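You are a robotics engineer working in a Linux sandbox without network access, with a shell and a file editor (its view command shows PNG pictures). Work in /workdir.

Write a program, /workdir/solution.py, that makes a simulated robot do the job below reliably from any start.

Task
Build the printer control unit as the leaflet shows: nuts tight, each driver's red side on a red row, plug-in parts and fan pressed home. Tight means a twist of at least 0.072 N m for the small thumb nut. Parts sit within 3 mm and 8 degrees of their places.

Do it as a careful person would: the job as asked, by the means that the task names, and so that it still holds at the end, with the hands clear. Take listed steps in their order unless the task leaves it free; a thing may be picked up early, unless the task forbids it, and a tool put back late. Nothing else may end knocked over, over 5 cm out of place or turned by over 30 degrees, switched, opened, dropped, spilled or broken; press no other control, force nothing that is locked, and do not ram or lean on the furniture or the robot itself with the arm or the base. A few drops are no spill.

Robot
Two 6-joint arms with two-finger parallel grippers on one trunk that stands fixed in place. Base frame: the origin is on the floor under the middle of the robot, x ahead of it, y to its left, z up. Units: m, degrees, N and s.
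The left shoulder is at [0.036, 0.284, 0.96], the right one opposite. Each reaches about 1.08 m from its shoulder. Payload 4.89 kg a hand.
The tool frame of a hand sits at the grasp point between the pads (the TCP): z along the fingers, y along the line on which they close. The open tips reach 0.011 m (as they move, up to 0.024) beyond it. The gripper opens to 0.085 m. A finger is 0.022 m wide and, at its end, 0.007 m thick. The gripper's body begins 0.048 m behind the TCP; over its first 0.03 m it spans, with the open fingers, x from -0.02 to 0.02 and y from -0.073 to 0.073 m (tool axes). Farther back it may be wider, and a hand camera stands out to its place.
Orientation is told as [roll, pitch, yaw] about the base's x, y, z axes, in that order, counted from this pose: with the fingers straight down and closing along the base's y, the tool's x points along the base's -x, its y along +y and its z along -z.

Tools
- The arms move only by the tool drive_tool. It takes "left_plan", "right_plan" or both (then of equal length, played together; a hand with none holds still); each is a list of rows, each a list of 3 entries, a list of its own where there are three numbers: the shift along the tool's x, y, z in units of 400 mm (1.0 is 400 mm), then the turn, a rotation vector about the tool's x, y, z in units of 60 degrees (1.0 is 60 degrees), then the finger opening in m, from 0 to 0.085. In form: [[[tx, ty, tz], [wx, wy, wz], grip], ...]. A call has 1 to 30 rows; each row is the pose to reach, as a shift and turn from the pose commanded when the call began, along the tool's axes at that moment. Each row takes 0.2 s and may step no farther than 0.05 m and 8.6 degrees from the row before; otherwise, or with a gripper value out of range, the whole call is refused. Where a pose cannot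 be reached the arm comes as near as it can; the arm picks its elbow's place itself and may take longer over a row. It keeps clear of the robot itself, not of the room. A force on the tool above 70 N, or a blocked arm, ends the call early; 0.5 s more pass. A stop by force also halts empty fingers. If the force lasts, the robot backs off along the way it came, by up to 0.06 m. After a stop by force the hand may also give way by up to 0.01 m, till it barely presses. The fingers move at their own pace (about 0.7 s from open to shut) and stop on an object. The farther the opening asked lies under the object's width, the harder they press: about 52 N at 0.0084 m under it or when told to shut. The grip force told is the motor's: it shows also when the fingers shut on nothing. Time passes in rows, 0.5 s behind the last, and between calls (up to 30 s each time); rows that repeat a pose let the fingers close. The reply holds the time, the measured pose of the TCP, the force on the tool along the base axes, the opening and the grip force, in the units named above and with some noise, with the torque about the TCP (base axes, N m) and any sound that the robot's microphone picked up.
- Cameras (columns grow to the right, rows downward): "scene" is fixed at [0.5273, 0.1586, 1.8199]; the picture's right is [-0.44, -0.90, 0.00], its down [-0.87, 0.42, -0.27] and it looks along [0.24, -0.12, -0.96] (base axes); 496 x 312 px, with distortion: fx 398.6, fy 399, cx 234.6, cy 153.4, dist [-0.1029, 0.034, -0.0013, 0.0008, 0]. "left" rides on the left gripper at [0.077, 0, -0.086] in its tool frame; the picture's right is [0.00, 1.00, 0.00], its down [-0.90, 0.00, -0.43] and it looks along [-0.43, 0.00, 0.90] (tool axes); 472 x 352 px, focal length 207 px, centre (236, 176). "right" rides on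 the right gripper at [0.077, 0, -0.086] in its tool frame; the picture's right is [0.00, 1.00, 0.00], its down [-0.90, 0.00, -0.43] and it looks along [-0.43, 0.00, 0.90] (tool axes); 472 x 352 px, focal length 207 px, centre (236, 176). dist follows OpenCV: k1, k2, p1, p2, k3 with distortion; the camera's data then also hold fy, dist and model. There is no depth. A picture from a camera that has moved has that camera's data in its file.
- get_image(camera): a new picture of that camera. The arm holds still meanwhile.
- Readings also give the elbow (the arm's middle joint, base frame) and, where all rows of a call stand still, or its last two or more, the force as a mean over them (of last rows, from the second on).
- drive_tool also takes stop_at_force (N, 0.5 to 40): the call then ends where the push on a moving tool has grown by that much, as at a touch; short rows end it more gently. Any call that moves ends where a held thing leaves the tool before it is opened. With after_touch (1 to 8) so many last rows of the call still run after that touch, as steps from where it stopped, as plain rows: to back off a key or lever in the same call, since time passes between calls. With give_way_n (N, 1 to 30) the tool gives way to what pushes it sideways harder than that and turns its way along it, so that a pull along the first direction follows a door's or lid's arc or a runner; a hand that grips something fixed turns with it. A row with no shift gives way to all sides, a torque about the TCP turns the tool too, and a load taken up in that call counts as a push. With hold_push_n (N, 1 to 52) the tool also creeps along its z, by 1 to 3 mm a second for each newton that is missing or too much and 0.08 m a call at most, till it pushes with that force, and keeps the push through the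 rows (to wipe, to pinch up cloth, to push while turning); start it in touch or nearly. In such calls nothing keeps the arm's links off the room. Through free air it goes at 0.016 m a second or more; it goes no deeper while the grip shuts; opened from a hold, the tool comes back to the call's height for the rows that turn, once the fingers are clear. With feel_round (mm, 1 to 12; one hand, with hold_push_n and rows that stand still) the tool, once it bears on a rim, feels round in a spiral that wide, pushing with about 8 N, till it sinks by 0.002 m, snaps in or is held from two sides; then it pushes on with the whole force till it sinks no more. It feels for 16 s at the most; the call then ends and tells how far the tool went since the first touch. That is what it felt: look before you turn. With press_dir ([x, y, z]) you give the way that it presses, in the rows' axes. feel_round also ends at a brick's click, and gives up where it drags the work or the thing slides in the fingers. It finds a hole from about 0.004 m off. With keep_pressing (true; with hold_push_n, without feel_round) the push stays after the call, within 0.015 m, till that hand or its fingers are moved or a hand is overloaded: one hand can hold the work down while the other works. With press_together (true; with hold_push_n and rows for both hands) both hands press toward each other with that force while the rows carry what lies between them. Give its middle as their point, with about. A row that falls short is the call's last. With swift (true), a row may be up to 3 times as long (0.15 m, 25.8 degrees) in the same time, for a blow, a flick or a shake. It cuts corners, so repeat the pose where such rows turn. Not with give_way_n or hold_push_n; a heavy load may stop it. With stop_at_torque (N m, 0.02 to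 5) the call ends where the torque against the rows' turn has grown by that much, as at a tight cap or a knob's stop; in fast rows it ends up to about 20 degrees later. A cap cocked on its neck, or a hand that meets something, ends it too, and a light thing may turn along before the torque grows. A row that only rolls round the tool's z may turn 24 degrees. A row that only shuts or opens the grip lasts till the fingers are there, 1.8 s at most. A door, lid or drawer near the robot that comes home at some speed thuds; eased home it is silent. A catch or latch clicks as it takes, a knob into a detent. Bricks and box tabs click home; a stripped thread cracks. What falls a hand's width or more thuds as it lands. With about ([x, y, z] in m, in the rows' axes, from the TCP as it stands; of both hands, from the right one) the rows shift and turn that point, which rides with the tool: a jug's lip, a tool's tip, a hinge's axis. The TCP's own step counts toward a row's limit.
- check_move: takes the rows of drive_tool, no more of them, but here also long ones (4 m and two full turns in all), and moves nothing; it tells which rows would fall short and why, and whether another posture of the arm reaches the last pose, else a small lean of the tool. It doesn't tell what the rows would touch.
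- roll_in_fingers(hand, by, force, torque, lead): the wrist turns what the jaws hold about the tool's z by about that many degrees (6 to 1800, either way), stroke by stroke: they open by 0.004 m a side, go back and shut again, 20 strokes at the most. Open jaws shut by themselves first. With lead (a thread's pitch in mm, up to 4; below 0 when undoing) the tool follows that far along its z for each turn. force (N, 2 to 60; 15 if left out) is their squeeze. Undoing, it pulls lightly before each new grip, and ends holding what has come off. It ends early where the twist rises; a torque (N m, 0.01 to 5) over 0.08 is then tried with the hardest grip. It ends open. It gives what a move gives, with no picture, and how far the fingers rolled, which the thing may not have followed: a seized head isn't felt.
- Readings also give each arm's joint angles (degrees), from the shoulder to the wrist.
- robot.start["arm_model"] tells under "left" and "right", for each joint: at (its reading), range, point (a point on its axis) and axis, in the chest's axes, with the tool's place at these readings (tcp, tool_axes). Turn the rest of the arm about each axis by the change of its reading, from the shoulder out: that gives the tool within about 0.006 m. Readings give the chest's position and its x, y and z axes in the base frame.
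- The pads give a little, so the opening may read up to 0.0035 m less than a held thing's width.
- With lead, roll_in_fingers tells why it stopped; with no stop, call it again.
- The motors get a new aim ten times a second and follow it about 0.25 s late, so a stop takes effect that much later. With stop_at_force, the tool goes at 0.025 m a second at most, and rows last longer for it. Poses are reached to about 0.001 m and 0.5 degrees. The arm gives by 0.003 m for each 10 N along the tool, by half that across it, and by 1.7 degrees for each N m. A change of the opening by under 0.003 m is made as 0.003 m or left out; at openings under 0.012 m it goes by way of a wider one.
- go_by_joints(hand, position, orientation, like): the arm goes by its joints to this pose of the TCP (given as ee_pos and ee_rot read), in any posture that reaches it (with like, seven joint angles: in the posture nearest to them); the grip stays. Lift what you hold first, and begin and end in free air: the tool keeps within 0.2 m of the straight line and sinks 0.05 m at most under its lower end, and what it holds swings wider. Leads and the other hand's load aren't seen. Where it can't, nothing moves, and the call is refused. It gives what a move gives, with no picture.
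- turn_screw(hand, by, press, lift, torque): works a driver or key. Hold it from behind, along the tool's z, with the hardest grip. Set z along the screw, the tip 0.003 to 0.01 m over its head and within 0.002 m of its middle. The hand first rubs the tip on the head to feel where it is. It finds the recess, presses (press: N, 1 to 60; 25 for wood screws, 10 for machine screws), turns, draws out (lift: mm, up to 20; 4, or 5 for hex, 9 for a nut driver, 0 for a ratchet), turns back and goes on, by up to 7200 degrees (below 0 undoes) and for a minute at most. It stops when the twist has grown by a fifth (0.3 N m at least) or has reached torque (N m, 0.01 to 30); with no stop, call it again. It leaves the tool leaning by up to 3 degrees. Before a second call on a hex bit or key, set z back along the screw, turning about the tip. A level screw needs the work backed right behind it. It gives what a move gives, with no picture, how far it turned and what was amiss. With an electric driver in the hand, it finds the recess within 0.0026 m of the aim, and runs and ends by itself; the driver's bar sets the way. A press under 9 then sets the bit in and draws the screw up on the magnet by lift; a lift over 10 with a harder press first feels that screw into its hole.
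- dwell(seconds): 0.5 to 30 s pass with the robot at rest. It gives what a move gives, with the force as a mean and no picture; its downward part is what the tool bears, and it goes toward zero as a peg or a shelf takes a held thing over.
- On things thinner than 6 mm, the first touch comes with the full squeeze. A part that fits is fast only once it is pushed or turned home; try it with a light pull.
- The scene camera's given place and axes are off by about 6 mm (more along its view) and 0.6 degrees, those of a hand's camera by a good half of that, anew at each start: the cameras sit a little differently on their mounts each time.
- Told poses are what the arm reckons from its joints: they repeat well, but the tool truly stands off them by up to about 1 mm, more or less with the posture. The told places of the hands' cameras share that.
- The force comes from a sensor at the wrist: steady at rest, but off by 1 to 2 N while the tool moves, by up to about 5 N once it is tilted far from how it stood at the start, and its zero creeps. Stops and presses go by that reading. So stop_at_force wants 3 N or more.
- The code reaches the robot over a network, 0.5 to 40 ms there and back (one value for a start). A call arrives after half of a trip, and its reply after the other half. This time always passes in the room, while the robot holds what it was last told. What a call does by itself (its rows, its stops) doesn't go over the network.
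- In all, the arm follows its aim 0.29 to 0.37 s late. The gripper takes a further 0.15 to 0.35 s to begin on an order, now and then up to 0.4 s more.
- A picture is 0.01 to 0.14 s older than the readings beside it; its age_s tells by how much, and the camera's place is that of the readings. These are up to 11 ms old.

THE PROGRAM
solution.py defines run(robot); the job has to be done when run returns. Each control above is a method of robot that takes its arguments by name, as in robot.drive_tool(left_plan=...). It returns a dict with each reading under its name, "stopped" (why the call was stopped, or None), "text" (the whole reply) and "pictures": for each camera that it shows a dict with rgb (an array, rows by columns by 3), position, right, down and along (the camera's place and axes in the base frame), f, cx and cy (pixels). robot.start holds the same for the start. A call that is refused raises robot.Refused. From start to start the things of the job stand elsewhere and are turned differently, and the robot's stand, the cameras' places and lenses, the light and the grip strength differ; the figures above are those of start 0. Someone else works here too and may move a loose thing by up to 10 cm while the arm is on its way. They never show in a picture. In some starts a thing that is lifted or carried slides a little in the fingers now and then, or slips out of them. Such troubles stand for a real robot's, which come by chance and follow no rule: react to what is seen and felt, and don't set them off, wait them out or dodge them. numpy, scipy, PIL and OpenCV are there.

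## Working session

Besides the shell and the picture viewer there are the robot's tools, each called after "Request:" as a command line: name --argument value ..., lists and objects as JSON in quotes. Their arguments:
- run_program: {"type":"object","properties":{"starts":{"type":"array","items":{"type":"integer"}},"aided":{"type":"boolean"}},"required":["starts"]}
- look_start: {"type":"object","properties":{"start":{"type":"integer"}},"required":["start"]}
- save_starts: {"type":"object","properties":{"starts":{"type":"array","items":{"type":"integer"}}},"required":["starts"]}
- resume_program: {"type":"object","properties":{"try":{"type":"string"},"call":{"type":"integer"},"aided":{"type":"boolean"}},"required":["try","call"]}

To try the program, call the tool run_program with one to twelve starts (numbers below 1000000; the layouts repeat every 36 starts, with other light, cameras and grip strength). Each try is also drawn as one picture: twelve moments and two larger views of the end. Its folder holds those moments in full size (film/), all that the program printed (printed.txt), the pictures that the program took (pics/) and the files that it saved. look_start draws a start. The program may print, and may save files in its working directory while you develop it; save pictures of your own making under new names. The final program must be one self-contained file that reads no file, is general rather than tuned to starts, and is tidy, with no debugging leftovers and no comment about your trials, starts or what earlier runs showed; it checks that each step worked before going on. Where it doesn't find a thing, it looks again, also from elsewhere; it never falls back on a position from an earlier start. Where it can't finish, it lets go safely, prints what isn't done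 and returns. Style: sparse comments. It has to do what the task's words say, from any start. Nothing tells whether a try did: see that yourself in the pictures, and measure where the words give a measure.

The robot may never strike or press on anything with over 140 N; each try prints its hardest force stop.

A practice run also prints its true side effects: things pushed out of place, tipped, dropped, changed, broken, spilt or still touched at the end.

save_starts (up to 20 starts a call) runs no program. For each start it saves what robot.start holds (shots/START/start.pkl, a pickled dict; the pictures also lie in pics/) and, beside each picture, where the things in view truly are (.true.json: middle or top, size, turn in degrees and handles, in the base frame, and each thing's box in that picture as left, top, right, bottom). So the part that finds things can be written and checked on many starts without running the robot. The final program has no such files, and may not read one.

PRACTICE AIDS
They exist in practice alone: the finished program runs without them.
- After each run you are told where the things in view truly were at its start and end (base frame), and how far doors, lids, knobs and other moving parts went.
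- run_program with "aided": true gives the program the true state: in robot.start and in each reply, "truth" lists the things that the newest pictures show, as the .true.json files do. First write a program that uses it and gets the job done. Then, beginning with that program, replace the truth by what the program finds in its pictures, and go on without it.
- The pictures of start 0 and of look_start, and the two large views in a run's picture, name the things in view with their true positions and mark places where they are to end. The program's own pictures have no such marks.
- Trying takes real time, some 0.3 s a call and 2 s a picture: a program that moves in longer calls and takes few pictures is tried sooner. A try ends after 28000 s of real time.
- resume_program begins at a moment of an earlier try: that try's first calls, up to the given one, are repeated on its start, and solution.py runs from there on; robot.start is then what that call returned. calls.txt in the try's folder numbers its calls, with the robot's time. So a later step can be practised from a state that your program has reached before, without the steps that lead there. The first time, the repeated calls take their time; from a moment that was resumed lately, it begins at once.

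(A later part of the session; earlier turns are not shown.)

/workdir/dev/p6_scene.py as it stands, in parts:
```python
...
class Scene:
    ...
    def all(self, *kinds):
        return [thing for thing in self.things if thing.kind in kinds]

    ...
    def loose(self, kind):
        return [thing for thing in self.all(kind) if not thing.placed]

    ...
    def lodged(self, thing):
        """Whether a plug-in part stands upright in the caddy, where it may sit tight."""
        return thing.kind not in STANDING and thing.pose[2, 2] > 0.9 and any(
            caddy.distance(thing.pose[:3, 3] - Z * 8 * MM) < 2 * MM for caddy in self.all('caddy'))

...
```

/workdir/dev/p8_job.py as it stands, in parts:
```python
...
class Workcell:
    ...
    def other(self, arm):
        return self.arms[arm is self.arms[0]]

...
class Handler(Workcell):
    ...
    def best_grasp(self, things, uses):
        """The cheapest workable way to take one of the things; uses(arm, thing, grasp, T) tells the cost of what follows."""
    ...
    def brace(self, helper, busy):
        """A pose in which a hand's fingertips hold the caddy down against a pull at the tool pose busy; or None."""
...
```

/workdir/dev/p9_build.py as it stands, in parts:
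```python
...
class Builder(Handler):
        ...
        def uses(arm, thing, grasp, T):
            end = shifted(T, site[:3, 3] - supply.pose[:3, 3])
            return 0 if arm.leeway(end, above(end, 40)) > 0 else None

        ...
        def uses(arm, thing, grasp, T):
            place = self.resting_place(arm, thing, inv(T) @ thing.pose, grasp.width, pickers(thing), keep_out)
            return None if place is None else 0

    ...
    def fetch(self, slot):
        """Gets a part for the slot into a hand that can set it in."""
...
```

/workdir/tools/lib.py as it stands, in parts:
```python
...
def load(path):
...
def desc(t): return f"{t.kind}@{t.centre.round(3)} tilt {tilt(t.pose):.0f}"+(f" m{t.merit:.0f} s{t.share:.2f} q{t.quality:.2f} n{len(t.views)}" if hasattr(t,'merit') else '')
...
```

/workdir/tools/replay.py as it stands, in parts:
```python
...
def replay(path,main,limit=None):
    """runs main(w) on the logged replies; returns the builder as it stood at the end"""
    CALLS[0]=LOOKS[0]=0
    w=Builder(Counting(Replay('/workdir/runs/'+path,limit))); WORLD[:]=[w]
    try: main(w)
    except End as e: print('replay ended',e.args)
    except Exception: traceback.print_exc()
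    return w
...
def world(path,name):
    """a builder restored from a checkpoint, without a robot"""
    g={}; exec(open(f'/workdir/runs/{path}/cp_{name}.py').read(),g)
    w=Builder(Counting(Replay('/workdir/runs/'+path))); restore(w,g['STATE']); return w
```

View /workdir/v/a.png

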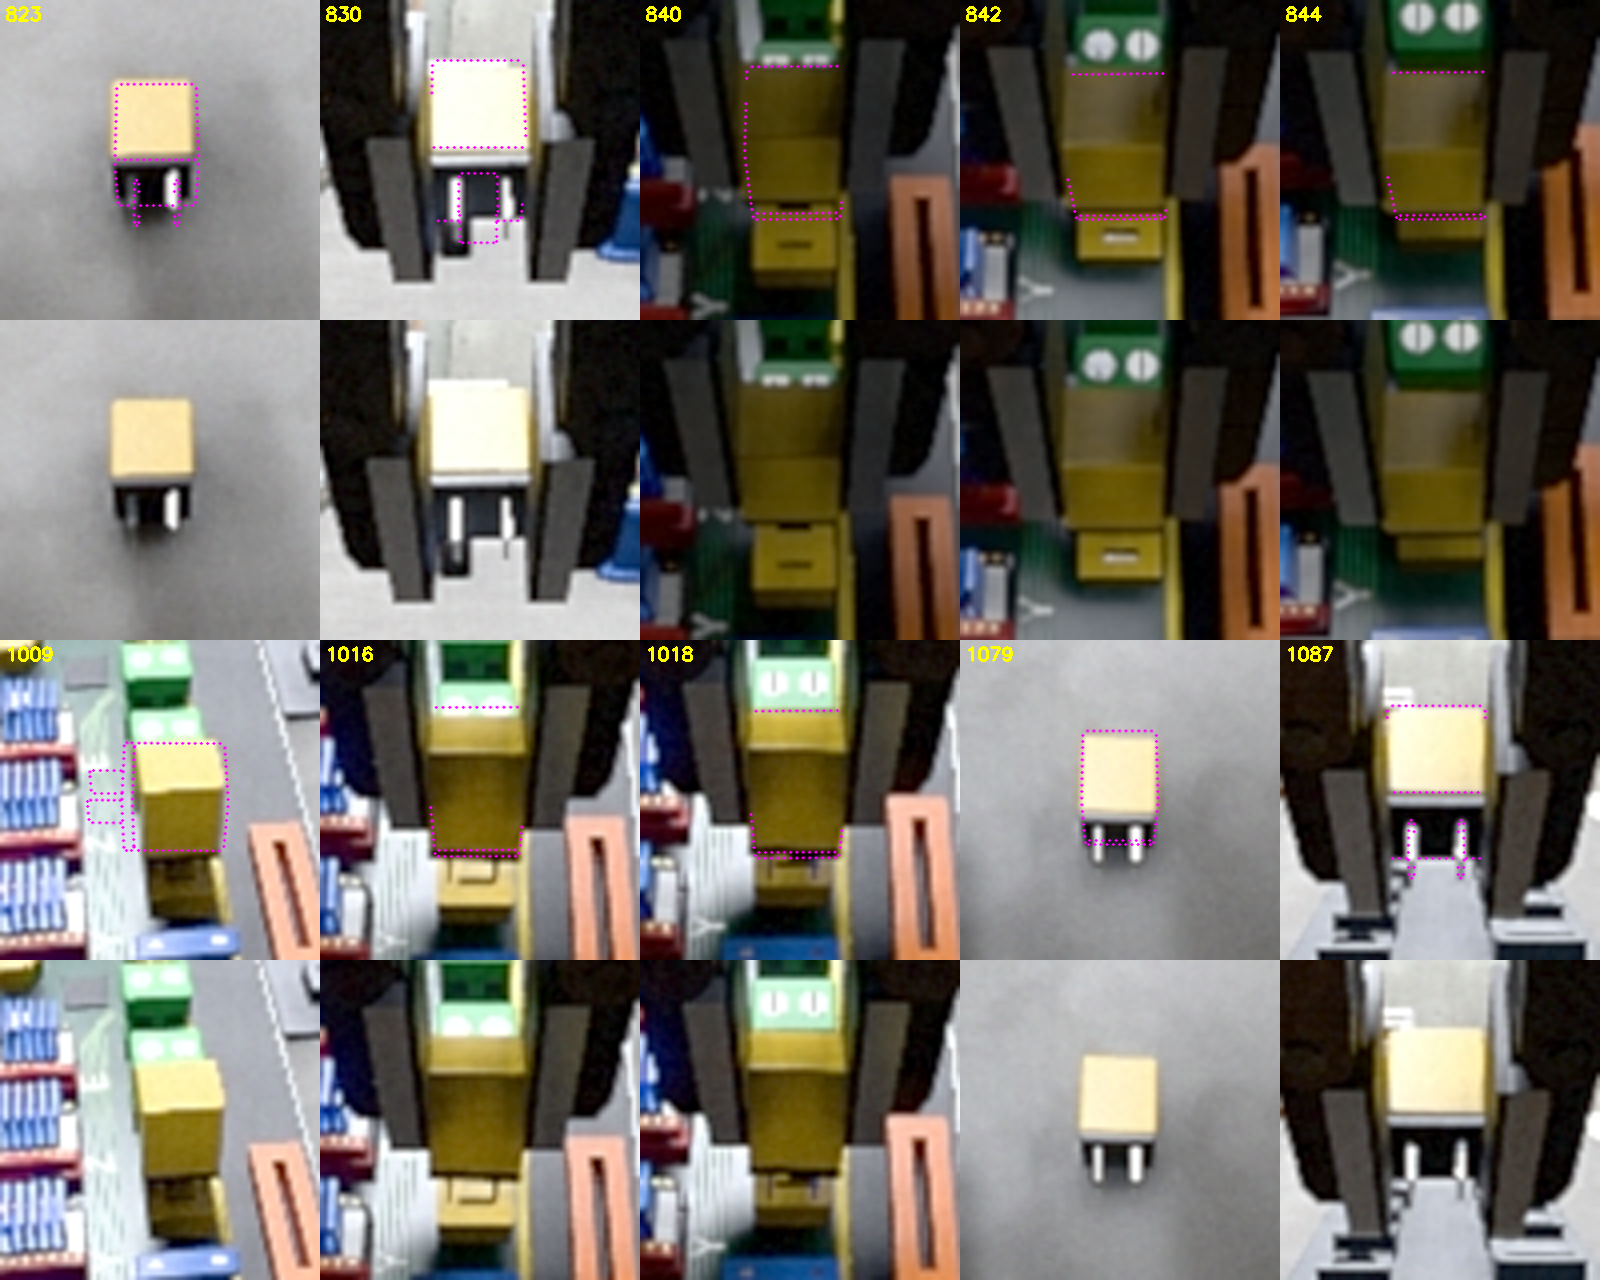

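```bash
cd /workdir && python3 - <<'E'
import json,glob
seen=set()
for f in glob.glob('/workdir/shots/*/pics/*.true.json'):
    for t in json.load(open(f))['things']:
        if t['name'] not in seen: seen.add(t['name']); print(t['name'],t['size'],end='; ')
print()
exec(open('/workdir/tools/replay.py').read())
w=world('022_start18','12'); sc=w.scene
f=sc.loose('red fuse')[0]; print(desc(f),sc.lodged(f),f.quality, [desc(t) for t in sc.all('caddy')])
slot=w.slots[13]
class Stop(Exception): pass
def pick(find,uses):
    def u(arm,thing,grasp,T):
        c=uses(arm,thing,grasp,T); b=c is not None and w.brace(w.other(arm),T) is not None
        print(arm.hand,grasp.use,round(grasp.width,1),round(grasp.cost,1),c,b); return c
    plan=w.best_grasp(find(),u); print(plan[0].hand,plan[2].use); raise Stop
w.pick=pick
try: w.fetch(slot)
except Stop: pass
E
```

```text
power supply [0.215, 0.115, 0.056]; printer mainboard [0.18, 0.056, 0.01]; nylon standoff [0.013, 0.013, 0.012]; small thumb nut [0.016, 0.016, 0.012]; stepper driver [0.015, 0.02, 0.022]; red fuse [0.005, 0.019, 0.019]; blue fuse [0.005, 0.019, 0.019]; yellow relay [0.016, 0.015, 0.027]; 
red fuse@[0.847 0.156 0.748] tilt 5 True 0.7160857342092941 ['caddy@[0.866 0.2   0.738] tilt 0']
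left set 5.2 0.0 0.0665022379931807 False
left set 5.2 0.0 0.0665022379931807 False
left move 19.2 3.0 None False
left move 5.2 3.0 None False
left move 5.2 3.0 None False
left move 19.2 3.4 None False
left move 5.2 3.4 None False
left move 19.2 3.0 None False
left move 19.2 3.4 None False
left move 5.2 3.4 None False
left move 5.2 3.4 None False
left move 5.2 3.4 None False
right move 19.2 3.8 None False
left move 19.2 3.8 None False
left move 19.2 3.4 None False
left move 19.2 3.4 None False
left move 5.2 3.8 None False
right move 5.2 3.8 None False
left move 5.2 3.8 None False
left move 5.2 3.8 None False
right move 5.2 3.8 None False
left move 5.2 3.8 None False
right move 19.2 3.8 None False
left move 19.2 3.8 None False
right move 19.2 4.2 None False
left move 19.2 4.2 None False
left move 5.2 4.2 None False
right move 5.2 4.2 None False
left move 5.2 4.2 None False
left move 5.2 4.2 None False
right move 5.2 4.2 None False
left move 5.2 4.2 None False
right move 19.2 4.2 None False
left move 19.2 4.2 None False
right move 5.2 4.5 None False
left move 5.2 4.5 None False
left move 5.2 4.5 None False
right move 5.2 4.5 None False
left move 19.6 4.0 None False
left move 5.4 4.0 None False
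left move 5.4 4.0 None False
left move 19.6 4.4 None False
left move 19.6 4.5 None False
left move 19.6 4.5 None False
left move 5.4 4.4 None False
left move 19.6 4.4 None False
left move 19.6 4.0 None False
left move 5.4 4.4 None False
left move 10.1 4.6 None False
left move 20.3 4.6 None False
left move 20.0 4.6 None False
left move 5.4 4.4 None False
left move 5.4 4.4 None False
left move 10.1 4.6 None False
left move 10.1 4.6 None False
left move 10.1 4.8 None False
left move 10.1 4.8 None False
left move 19.6 4.9 None False
left move 19.6 4.9 None False
left move 5.4 4.8 None False
left move 5.4 4.8 None False
left move 10.1 4.6 None False
left move 10.1 4.8 None False
right move 19.6 4.8 None False
left move 10.1 4.8 None False
left move 19.6 4.8 None False
left move 20.3 5.0 None False
left move 20.3 5.0 None False
left move 19.6 5.0 None False
left move 20.0 5.0 None False
left move 19.6 4.4 None False
left move 20.0 5.0 None False
left move 10.1 5.0 None False
left move 10.1 5.0 None False
left move 19.6 4.4 None False
left move 19.6 4.9 None False
left move 10.1 4.8 None False
left move 19.6 5.0 None False
left move 10.1 4.8 None False
left move 19.6 4.9 None False
left move 19.6 4.5 None False
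left move 19.6 4.5 None False
left move 5.4 4.8 None False
left move 20.3 5.0 None False
left move 20.0 5.0 None False
left move 20.0 4.6 None False
left move 10.1 5.0 None False
left move 10.1 5.0 None False
left move 5.4 4.8 None False
left move 20.0 5.0 None False
left move 5.4 4.8 None False
left move 5.4 4.8 None False
left move 20.3 5.0 None False
left move 10.1 4.8 None False
left move 10.1 4.8 None False
left move 10.1 5.0 None False
left move 10.1 5.0 None False
left move 10.1 5.0 None False
left move 10.1 5.0 None False
left move 10.1 5.0 None False
left move 5.4 4.8 None False
left move 14.2 5.2 None False
left move 19.5 5.2 None False
left move 19.3 5.2 None False
left move 10.1 5.0 None False
left move 10.1 5.0 None False
left move 10.1 5.2 None False
left move 10.1 5.2 None False
left move 10.1 5.0 None False
left move 10.1 5.2 None False
left move 10.1 5.2 None False
left move 5.4 4.8 None False
left move 10.1 5.0 None False
left move 10.1 5.0 None False
left move 20.3 5.3 None False
left move 14.1 5.2 None False
left move 20.3 5.3 None False
left move 20.0 5.3 None False
left move 14.2 5.3 None False
left move 14.2 5.3 None False
left move 20.0 5.3 None False
left move 5.4 5.2 None False
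left move 5.4 5.2 None False
left move 10.1 5.0 None False
left move 10.1 5.2 None False
left move 10.1 5.2 None False
left move 5.4 5.2 None False
left move 20.3 5.4 None False
left move 20.3 5.4 None False
left move 5.4 5.2 None False
left move 19.6 5.4 None False
left move 20.0 5.4 None False
left move 20.0 5.4 None False
left move 19.6 5.4 None False
left move 10.1 5.0 None False
left move 10.1 5.2 None False
left move 10.1 5.2 None False
left move 10.1 5.2 None False
left move 10.1 5.2 None False
left move 20.0 5.0 None False
left move 20.0 5.0 None False
right move 19.6 5.3 None False
left move 10.1 5.4 None False
left move 10.1 5.4 None False
left move 14.1 5.2 None False
left move 19.5 5.4 None False
left move 19.6 5.3 None False
right move 19.6 5.3 None False
left move 19.5 5.4 None False
left move 19.6 5.3 None False
left move 14.1 5.3 None False
left move 14.1 5.3 None False
left move 10.1 5.4 None False
left move 10.1 5.2 None False
left move 14.2 5.4 None False
left move 10.1 5.2 None False
left move 14.2 5.4 None False
left move 10.1 5.4 None False
left move 20.0 5.4 None False
left move 19.3 5.4 None False
left move 19.6 5.4 None False
left move 19.6 4.9 None False
left move 19.3 5.4 None False
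left move 19.6 4.9 None False
left move 20.3 5.4 None False
left move 19.6 4.9 None False
left move 20.0 5.4 None False
left move 20.3 5.4 None False
right move 19.6 4.8 None False
left move 19.6 5.4 None False
left move 19.6 5.0 None False
left move 19.6 5.0 None False
left move 20.0 5.0 None False
left move 19.6 4.8 None False
left move 20.0 5.0 None False
left move 5.4 5.2 None False
right move 20.0 5.4 None False
left move 5.4 5.2 None False
right move 19.6 5.2 None False
left move 10.1 5.2 None False
left move 10.1 5.2 None False
left move 20.3 5.4 None False
left move 14.1 5.3 None False
left move 14.1 5.3 None False
left move 20.0 5.4 None False
left move 10.1 5.4 None False
left move 14.1 5.4 None False
left move 10.1 5.4 None False
left move 14.1 5.4 None False
left move 5.4 5.2 None False
left move 5.4 5.2 None False
right move 10.1 5.4 None False
left move 19.3 5.2 None False
left move 10.1 5.2 None False
left move 10.1 5.2 None False
left move 10.1 5.4 None False
left move 10.1 5.4 None False
left move 10.1 5.4 None False
right move 20.3 5.4 None False
left move 10.1 5.4 None False
left move 10.1 5.4 None False
left move 14.2 5.2 None False
left move 10.1 5.4 None False
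left move 19.5 5.6 None False
left move 10.1 5.4 None False
left move 14.2 5.6 None False
left move 19.3 5.6 None False
left move 19.6 5.2 None False
left move 19.5 5.6 None False
left move 19.5 5.6 None False
right move 5.4 5.2 None False
left move 10.1 5.4 None False
left move 14.1 5.4 None False
left move 14.1 5.4 None False
left move 19.3 5.6 None False
left move 5.4 5.2 None False
left move 14.2 5.6 None False
left move 19.3 5.7 None False
left move 10.1 5.4 None False
left move 19.3 5.7 None False
left move 19.5 5.6 None False
left move 5.4 5.2 None False
left move 10.1 5.4 None False
left move 14.2 5.3 None False
left move 20.3 5.7 None False
left move 14.2 5.3 None False
left move 10.1 5.4 None False
left move 10.1 5.4 None False
left move 20.3 5.7 None False
left move 14.1 5.6 None False
left move 14.2 5.7 None False
left move 14.2 5.7 None False
left move 20.0 5.7 None False
left move 5.4 5.7 None False
left move 20.0 5.7 None False
right move 10.1 5.6 None False
right move 10.1 5.6 None False
left move 10.1 5.4 None False
left move 19.5 5.2 None False
left move 10.1 5.4 None False
left move 5.4 5.7 None False
left move 10.1 5.4 None False
left move 20.0 5.3 None False
left move 14.1 5.6 None False
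left move 20.0 5.3 None False
left move 10.1 5.6 None False
left move 10.1 5.6 None False
left move 5.4 5.2 None False
left move 10.1 5.4 None False
left move 20.0 5.7 None False
left move 20.3 5.7 None False
left move 14.2 5.7 None False
left move 14.2 5.7 None False
left move 17.4 5.8 None False
right move 20.0 5.7 None False
left move 19.3 5.4 None False
left move 19.3 5.4 None False
left move 20.0 5.7 None False
left move 20.3 5.7 None False
left move 17.3 5.8 None False
right move 5.4 5.2 None False
left move 14.2 5.4 None False
left move 14.2 5.4 None False
left move 19.5 5.8 None False
left move 10.1 5.6 None False
left move 20.0 5.4 None False
left move 20.0 5.4 None False
left move 19.5 5.8 None False
left move 14.1 5.6 None False
left move 10.1 5.6 None False
left move 5.4 5.6 None False
left move 14.1 5.7 None False
left move 14.1 5.7 None False
left move 14.2 5.8 None False
left move 5.4 5.6 None False
left move 14.2 5.8 None False
left move 20.0 5.4 None False
left move 20.0 5.4 None False
left move 19.3 5.8 None False
left move 10.1 5.6 None False
left move 19.3 5.8 None False
left move 10.1 5.6 None False
left move 10.1 5.4 None False
right move 20.0 5.8 None False
left move 14.1 5.6 None False
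right move 20.0 5.8 None False
right move 19.6 5.8 None False
left move 14.1 5.7 None False
right move 5.4 5.6 None False
left move 14.1 5.7 None False
left move 20.3 5.8 None False
left move 20.3 5.8 None False
left move 10.1 5.6 None False
left move 19.6 5.8 None False
left move 10.1 5.6 None False
left move 17.4 5.9 None False
left move 17.4 5.9 None False
left move 5.4 5.2 None False
left move 14.2 5.8 None False
right move 10.1 5.4 None False
left move 20.0 5.8 None False
left move 19.3 5.8 None False
left move 20.0 5.8 None False
left move 19.6 5.8 None False
left move 19.3 5.8 None False
left move 14.2 5.8 None False
left move 5.4 5.6 None False
right move 19.6 5.8 None False
left move 19.5 5.8 None False
left move 5.4 5.6 None False
left move 19.6 5.4 None False
left move 19.6 5.4 None False
left move 19.6 5.4 None False
left move 5.4 5.7 None False
left move 19.5 5.8 None False
right move 20.3 5.8 None False
left move 5.4 5.7 None False
right move 10.1 5.8 None False
right move 10.1 5.8 None False
left move 10.1 5.4 None False
left move 10.1 5.6 None False
right move 20.3 5.8 None False
left move 10.1 5.6 None False
right move 19.6 5.3 None False
right move 19.6 5.3 None False
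left move 17.3 5.9 None False
left move 10.1 5.8 None False
left move 17.3 5.9 None False
left move 10.1 5.8 None False
left move 19.6 5.3 None False
left move 19.6 5.3 None False
left move 14.1 5.7 None False
left move 14.1 5.7 None False
left move 19.5 5.4 None False
left move 19.5 5.4 None False
left move 14.1 5.8 None False
left move 14.1 5.8 None False
left move 10.1 5.6 None False
left move 10.1 5.6 None False
right move 20.3 5.4 None False
left move 19.3 5.6 None False
left move 17.4 6.0 None False
left move 14.1 5.7 None False
left move 14.1 5.7 None False
right move 19.6 5.7 None False
left move 17.4 6.0 None False
left move 20.0 5.4 None False
left move 14.1 5.8 None False
left move 14.1 5.8 None False
right move 19.6 5.7 None False
left move 10.1 5.8 None False
left move 19.3 5.6 None False
left move 5.4 5.6 None False
left move 10.1 5.8 None False
left move 14.2 5.6 None False
left move 5.4 5.6 None False
left move 19.3 5.7 None False
left move 19.3 5.7 None False
left move 10.1 5.6 None False
left move 10.1 5.6 None False
left move 10.1 5.8 None False
left move 19.5 6.0 None False
left move 10.1 5.8 None False
right move 5.4 5.6 None False
left move 14.2 5.6 None False
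left move 19.5 6.0 None False
left move 17.3 6.1 None False
left move 17.3 6.1 None False
right move 19.6 5.2 None False
left move 10.1 5.8 None False
left move 10.1 5.8 None False
left move 17.3 5.8 None False
left move 14.1 5.8 None False
left move 14.1 5.8 None False
right move 10.1 5.6 None False
right move 10.1 5.6 None False
left move 19.6 5.2 None False
left move 5.4 5.6 None False
left move 19.3 6.1 None False
left move 19.6 5.7 None False
left move 19.3 6.1 None False
left move 5.4 5.6 None False
left move 19.6 5.7 None False
right move 19.3 6.0 None False
right move 14.1 6.0 None False
left move 10.1 5.6 None False
left move 10.1 5.6 None False
left move 14.1 5.8 None False
left move 14.1 5.8 None False
left move 19.5 6.0 None False
right move 20.0 5.8 None False
left move 10.1 5.8 None False
left move 19.5 6.0 None False
left move 10.1 5.8 None False
left move 14.2 6.0 None False
left move 19.3 6.1 None False
right move 20.0 5.4 None False
left move 14.2 5.7 None False
left move 19.3 6.1 None False
left move 14.2 5.7 None False
right move 20.3 5.8 None False
left move 19.3 6.0 None False
left move 19.5 6.0 None False
right move 19.3 6.1 None False
right move 10.1 5.8 None False
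left move 10.1 5.8 None False
left move 5.4 6.1 None False
left move 10.1 5.8 None False
left move 14.2 5.7 None False
left move 14.2 5.7 None False
left move 5.4 6.1 None False
left move 19.5 5.6 None False
left move 19.5 5.6 None False
left move 19.5 5.6 None False
left move 20.0 5.7 None False
left move 20.0 5.8 None False
left move 20.0 5.7 None False
left move 19.5 5.6 None False
left move 5.4 6.1 None False
left move 10.1 5.8 None False
left move 20.0 5.7 None False
left move 5.4 6.1 None False
left move 17.3 5.9 None False
left move 17.4 6.2 None False
left move 17.3 5.9 None False
left move 14.1 6.0 None False
right move 20.0 6.1 None False
left move 10.1 5.8 None False
left move 20.3 6.1 None False
left move 10.1 5.8 None False
left move 20.3 5.8 None False
left move 19.3 5.8 None False
left move 19.3 5.8 None False
right move 14.1 6.1 None False
left move 20.3 6.1 None False
right move 14.1 6.1 None False
right move 20.0 6.1 None False
left move 14.2 6.1 None False
left move 17.3 6.2 None False
left move 14.2 6.1 None False
left move 20.0 6.1 None False
left move 14.2 5.8 None False
left move 10.1 5.8 None False
left move 19.3 5.8 None False
left move 19.3 5.8 None False
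left move 14.2 5.8 None False
left move 20.0 6.1 None False
right move 20.3 6.1 None False
left move 17.4 5.8 None False
left move 17.3 6.2 None False
right move 10.1 5.8 None False
right move 10.1 5.8 None False
left move 10.1 5.8 None False
left move 17.4 6.2 None False
left move 14.2 5.8 None False
left move 14.2 5.8 None False
left move 10.1 5.8 None False
left move 14.1 6.0 None False
left move 10.1 5.8 None False
right move 20.3 6.1 None False
left move 17.4 6.3 None False
left move 17.4 6.3 None False
right move 20.0 5.7 None False
right move 20.3 5.8 None False
right move 20.3 5.8 None False
left move 17.3 6.1 None False
left move 17.3 6.1 None False
right move 19.3 6.2 None False
left move 5.4 6.1 None False
right move 10.1 6.0 None False
left move 14.1 6.1 None False
right move 10.1 6.0 None False
left move 14.1 6.1 None False
right move 19.3 6.2 None False
left move 19.5 6.2 None False
left move 14.1 6.0 None False
left move 19.5 6.2 None False
left move 5.4 6.1 None False
right move 14.1 6.2 None False
left move 20.0 5.8 None False
left move 20.0 5.8 None False
right move 14.1 6.2 None False
left move 14.2 6.2 None False
left move 14.2 6.2 None False
left move 17.4 5.9 None False
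left move 17.4 5.9 None False
left move 17.3 6.3 None False
left move 17.3 6.3 None False
left move 10.1 6.0 None False
left move 10.1 6.0 None False
left move 5.4 6.1 None False
left move 10.1 5.8 None False
left move 19.3 6.2 None False
left move 17.4 6.3 None False
left move 19.3 6.2 None False
left move 17.4 6.3 None False
left move 5.4 6.1 None False
left move 17.3 6.3 None False
left move 17.3 6.3 None False
left move 19.5 5.8 None False
left move 19.5 5.8 None False
left move 10.1 5.8 None False
left move 19.5 5.8 None False
left move 19.5 5.8 None False
left move 17.4 6.4 None False
left move 17.4 6.4 None False
left move 14.1 6.1 None False
right move 19.6 5.8 None False
left move 14.1 6.1 None False
right move 19.6 5.8 None False
left move 14.1 6.0 None False
left move 19.6 5.8 None False
left move 19.6 5.8 None False
left move 10.1 6.0 None False
left move 10.1 6.0 None False
left move 10.1 5.8 None False
left move 14.1 6.2 None False
left move 19.3 6.1 None False
left move 14.1 6.2 None False
left move 10.1 6.0 None False
left move 19.3 6.1 None False
left move 10.1 6.0 None False
left move 17.4 6.0 None False
left move 17.4 6.0 None False
right move 19.6 6.2 None False
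left move 14.1 6.1 None False
left move 14.1 6.1 None False
right move 20.0 6.2 None False
right move 5.4 6.0 None False
left move 17.4 6.4 None False
left move 5.4 6.0 None False
right move 20.0 6.2 None False
right move 19.6 6.2 None False
right move 20.3 6.2 None False
right move 5.4 6.0 None False
left move 17.4 6.4 None False
right move 20.3 6.2 None False
left move 19.3 6.1 None False
right move 20.0 5.8 None False
right move 20.0 5.8 None False
left move 19.3 6.1 None False
left move 17.3 6.5 None False
left move 17.3 6.5 None False
right move 10.1 5.8 None False
left move 5.4 6.0 None False
left move 17.3 6.2 None False
left move 19.3 6.0 None False
left move 17.3 6.5 None False
left move 17.3 6.5 None False
left move 5.4 6.0 None False
right move 10.1 6.2 None False
left move 5.4 6.0 None False
right move 10.1 6.2 None False
left move 14.1 6.2 None False
left move 14.1 6.2 None False
left move 17.3 6.2 None False
left move 20.0 6.2 None False
left move 14.2 6.0 None False
left move 14.1 6.1 None False
left move 14.1 6.1 None False
left move 20.0 6.2 None False
right move 19.6 5.7 None False
right move 19.6 5.7 None False
left move 10.1 6.2 None False
left move 19.5 6.4 None False
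left move 19.6 5.7 None False
left move 19.6 5.7 None False
left move 10.1 6.0 None False
left move 10.1 6.0 None False
left move 19.5 6.4 None False
right move 14.1 6.0 None False
left move 19.6 6.2 None False
right move 19.3 6.5 None False
left move 20.3 6.2 None False
left move 20.3 6.2 None False
left move 19.6 6.2 None False
right move 19.3 6.5 None False
right move 20.3 5.8 None False
left move 10.1 6.0 None False
left move 14.1 6.2 None False
left move 10.1 6.0 None False
left move 14.1 6.2 None False
left move 5.4 6.0 None False
left move 20.0 5.8 None False
left move 5.4 6.0 None False
left move 19.3 6.5 None False
left move 19.5 6.0 None False
left move 19.3 6.5 None False
left move 19.5 6.0 None False
left move 10.1 6.2 None False
left move 19.5 6.0 None False
left move 19.5 6.0 None False
left move 10.1 6.2 None False
left move 17.3 6.3 None False
left move 17.3 6.3 None False
left move 10.1 6.0 None False
left move 10.1 6.0 None False
right move 5.4 6.0 None False
right move 5.4 6.0 None False
left move 14.2 6.1 None False
left move 14.2 6.1 None False
left move 10.1 6.2 None False
left move 17.3 6.3 None False
left move 14.1 6.2 None False
left move 17.3 6.3 None False
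left move 14.1 6.2 None False
left move 5.4 6.5 None False
right move 20.3 6.1 None False
right move 20.3 6.1 None False
left move 5.4 6.5 None False
right move 10.1 6.0 None False
right move 10.1 6.0 None False
right move 14.1 6.1 None False
right move 14.1 6.1 None False
left move 17.4 6.2 None False
right move 17.3 6.6 None False
right move 14.1 6.4 None False
left move 19.5 6.0 None False
left move 20.0 6.1 None False
left move 20.0 6.1 None False
right move 5.4 6.5 None False
left move 17.4 6.2 None False
left move 17.4 6.6 None False
left move 5.4 6.0 None False
right move 19.3 6.4 None False
left move 5.4 6.0 None False
left move 5.4 6.5 None False
left move 14.2 6.4 None False
right move 20.0 5.8 None False
left move 5.4 6.5 None False
left move 19.3 6.2 None False
left move 19.3 6.2 None False
left move 19.3 6.4 None False
left move 10.1 6.2 None False
left move 17.3 6.5 None False
left move 17.3 6.5 None False
left move 14.2 6.2 None False
left move 14.2 6.2 None False
left move 10.1 6.2 None False
left move 10.1 6.2 None False
left move 17.3 6.5 None False
left move 17.3 6.5 None False
left move 17.4 6.3 None False
left move 17.4 6.3 None False
left move 17.3 6.6 None False
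left move 19.5 6.4 None False
right move 14.1 6.2 None False
right move 14.1 6.2 None False
left move 17.4 6.3 None False
left move 17.4 6.3 None False
right move 14.1 6.5 None False
left move 10.1 6.2 None False
right move 14.1 6.5 None False
right move 17.3 6.7 None False
left move 17.4 6.7 None False
left move 17.4 6.7 None False
right move 17.3 6.7 None False
right move 20.0 6.5 None False
right move 20.3 6.5 None False
right move 20.3 6.5 None False
right move 20.0 6.5 None False
right move 20.0 6.1 None False
left move 5.4 6.5 None False
right move 20.0 6.1 None False
left move 14.2 6.5 None False
left move 14.2 6.5 None False
left move 5.4 6.5 None False
right move 10.1 6.2 None False
right move 5.4 6.5 None False
right move 10.1 6.2 None False
left move 20.0 6.5 None False
left move 17.4 6.4 None False
left move 17.4 6.4 None False
left move 20.0 6.5 None False
left move 14.1 6.4 None False
left move 20.3 6.5 None False
left move 17.4 6.4 None False
left move 17.4 6.4 None False
left move 19.5 6.2 None False
left move 19.5 6.2 None False
left move 5.4 6.5 None False
left move 17.4 6.8 None False
left move 17.4 6.8 None False
left move 20.3 6.5 None False
left move 17.3 6.7 None False
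left move 17.3 6.7 None False
left move 5.4 6.5 None False
right move 20.3 6.2 None False
right move 20.3 6.2 None False
left move 14.1 6.4 None False
right move 14.1 6.6 None False
right move 17.3 6.9 None False
right move 17.3 6.9 None False
left move 20.0 6.2 None False
left move 20.0 6.2 None False
right move 19.3 6.6 None False
left move 14.2 6.6 None False
right move 19.3 6.6 None False
left move 19.3 6.5 None False
left move 19.3 6.5 None False
left move 19.3 6.6 None False
left move 19.3 6.6 None False
right move 19.6 6.2 None False
left move 17.3 6.6 None False
right move 19.6 6.2 None False
left move 14.1 6.5 None False
left move 19.5 6.6 None False
left move 19.5 6.6 None False
left move 19.6 6.2 None False
left move 19.6 6.2 None False
left move 17.3 6.9 None False
left move 17.3 6.9 None False
left move 14.1 6.5 None False
left move 14.1 6.5 None False
right move 20.0 6.2 None False
right move 20.0 6.2 None False
left move 19.3 6.4 None False
left move 19.5 6.4 None False
left move 19.5 6.4 None False
left move 14.2 6.4 None False
left move 17.3 6.7 None False
left move 17.3 6.7 None False
left move 14.1 6.6 None False
right move 14.1 6.4 None False
left move 14.1 6.6 None False
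left move 14.1 6.6 None False
right move 19.3 6.9 None False
right move 19.3 6.9 None False
left move 17.4 6.6 None False
left move 19.3 6.9 None False
left move 19.3 6.9 None False
right move 17.3 6.6 None False
left move 19.5 6.8 None False
left move 19.5 6.8 None False
left move 14.2 6.5 None False
left move 14.2 6.5 None False
left move 17.3 6.9 None False
left move 17.3 6.9 None False
right move 20.3 6.5 None False
right move 20.3 6.5 None False
right move 14.1 6.5 None False
right move 14.1 6.5 None False
left move 5.4 6.9 None False
right move 5.4 6.9 None False
left move 19.5 6.4 None False
right move 17.3 7.0 None False
left move 20.0 6.5 None False
left move 17.4 6.7 None False
right move 5.4 6.9 None False
left move 17.4 6.7 None False
left move 20.0 6.5 None False
left move 5.4 6.9 None False
left move 19.3 6.6 None False
left move 19.3 6.6 None False
left move 5.4 6.9 None False
right move 17.3 6.7 None False
right move 17.3 6.7 None False
left move 17.4 7.0 None False
left move 14.2 6.6 None False
left move 17.3 7.0 None False
left move 17.4 6.8 None False
left move 17.4 6.8 None False
right move 14.1 6.6 None False
right move 14.1 6.6 None False
left move 5.4 6.9 None False
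right move 17.3 7.1 None False
right move 17.3 7.1 None False
left move 5.4 6.9 None False
right move 20.0 6.5 None False
right move 20.0 6.5 None False
left move 17.4 7.1 None False
left move 17.4 7.1 None False
right move 5.4 6.9 None False
right move 17.3 6.9 None False
right move 17.3 6.9 None False
left move 19.5 6.6 None False
left move 19.5 6.6 None False
left move 17.3 7.1 None False
left move 17.3 7.1 None False
right move 17.3 7.3 None False
right move 17.3 7.3 None False
left move 17.4 7.2 None False
left move 17.4 7.2 None False
left move 19.3 6.9 None False
left move 19.3 6.9 None False
left move 17.3 7.0 None False
left move 17.3 7.3 None False
left move 17.3 7.3 None False
left move 19.5 6.8 None False
left move 19.5 6.8 None False
left move 17.4 7.1 None False
left move 17.4 7.2 None False
left set
```

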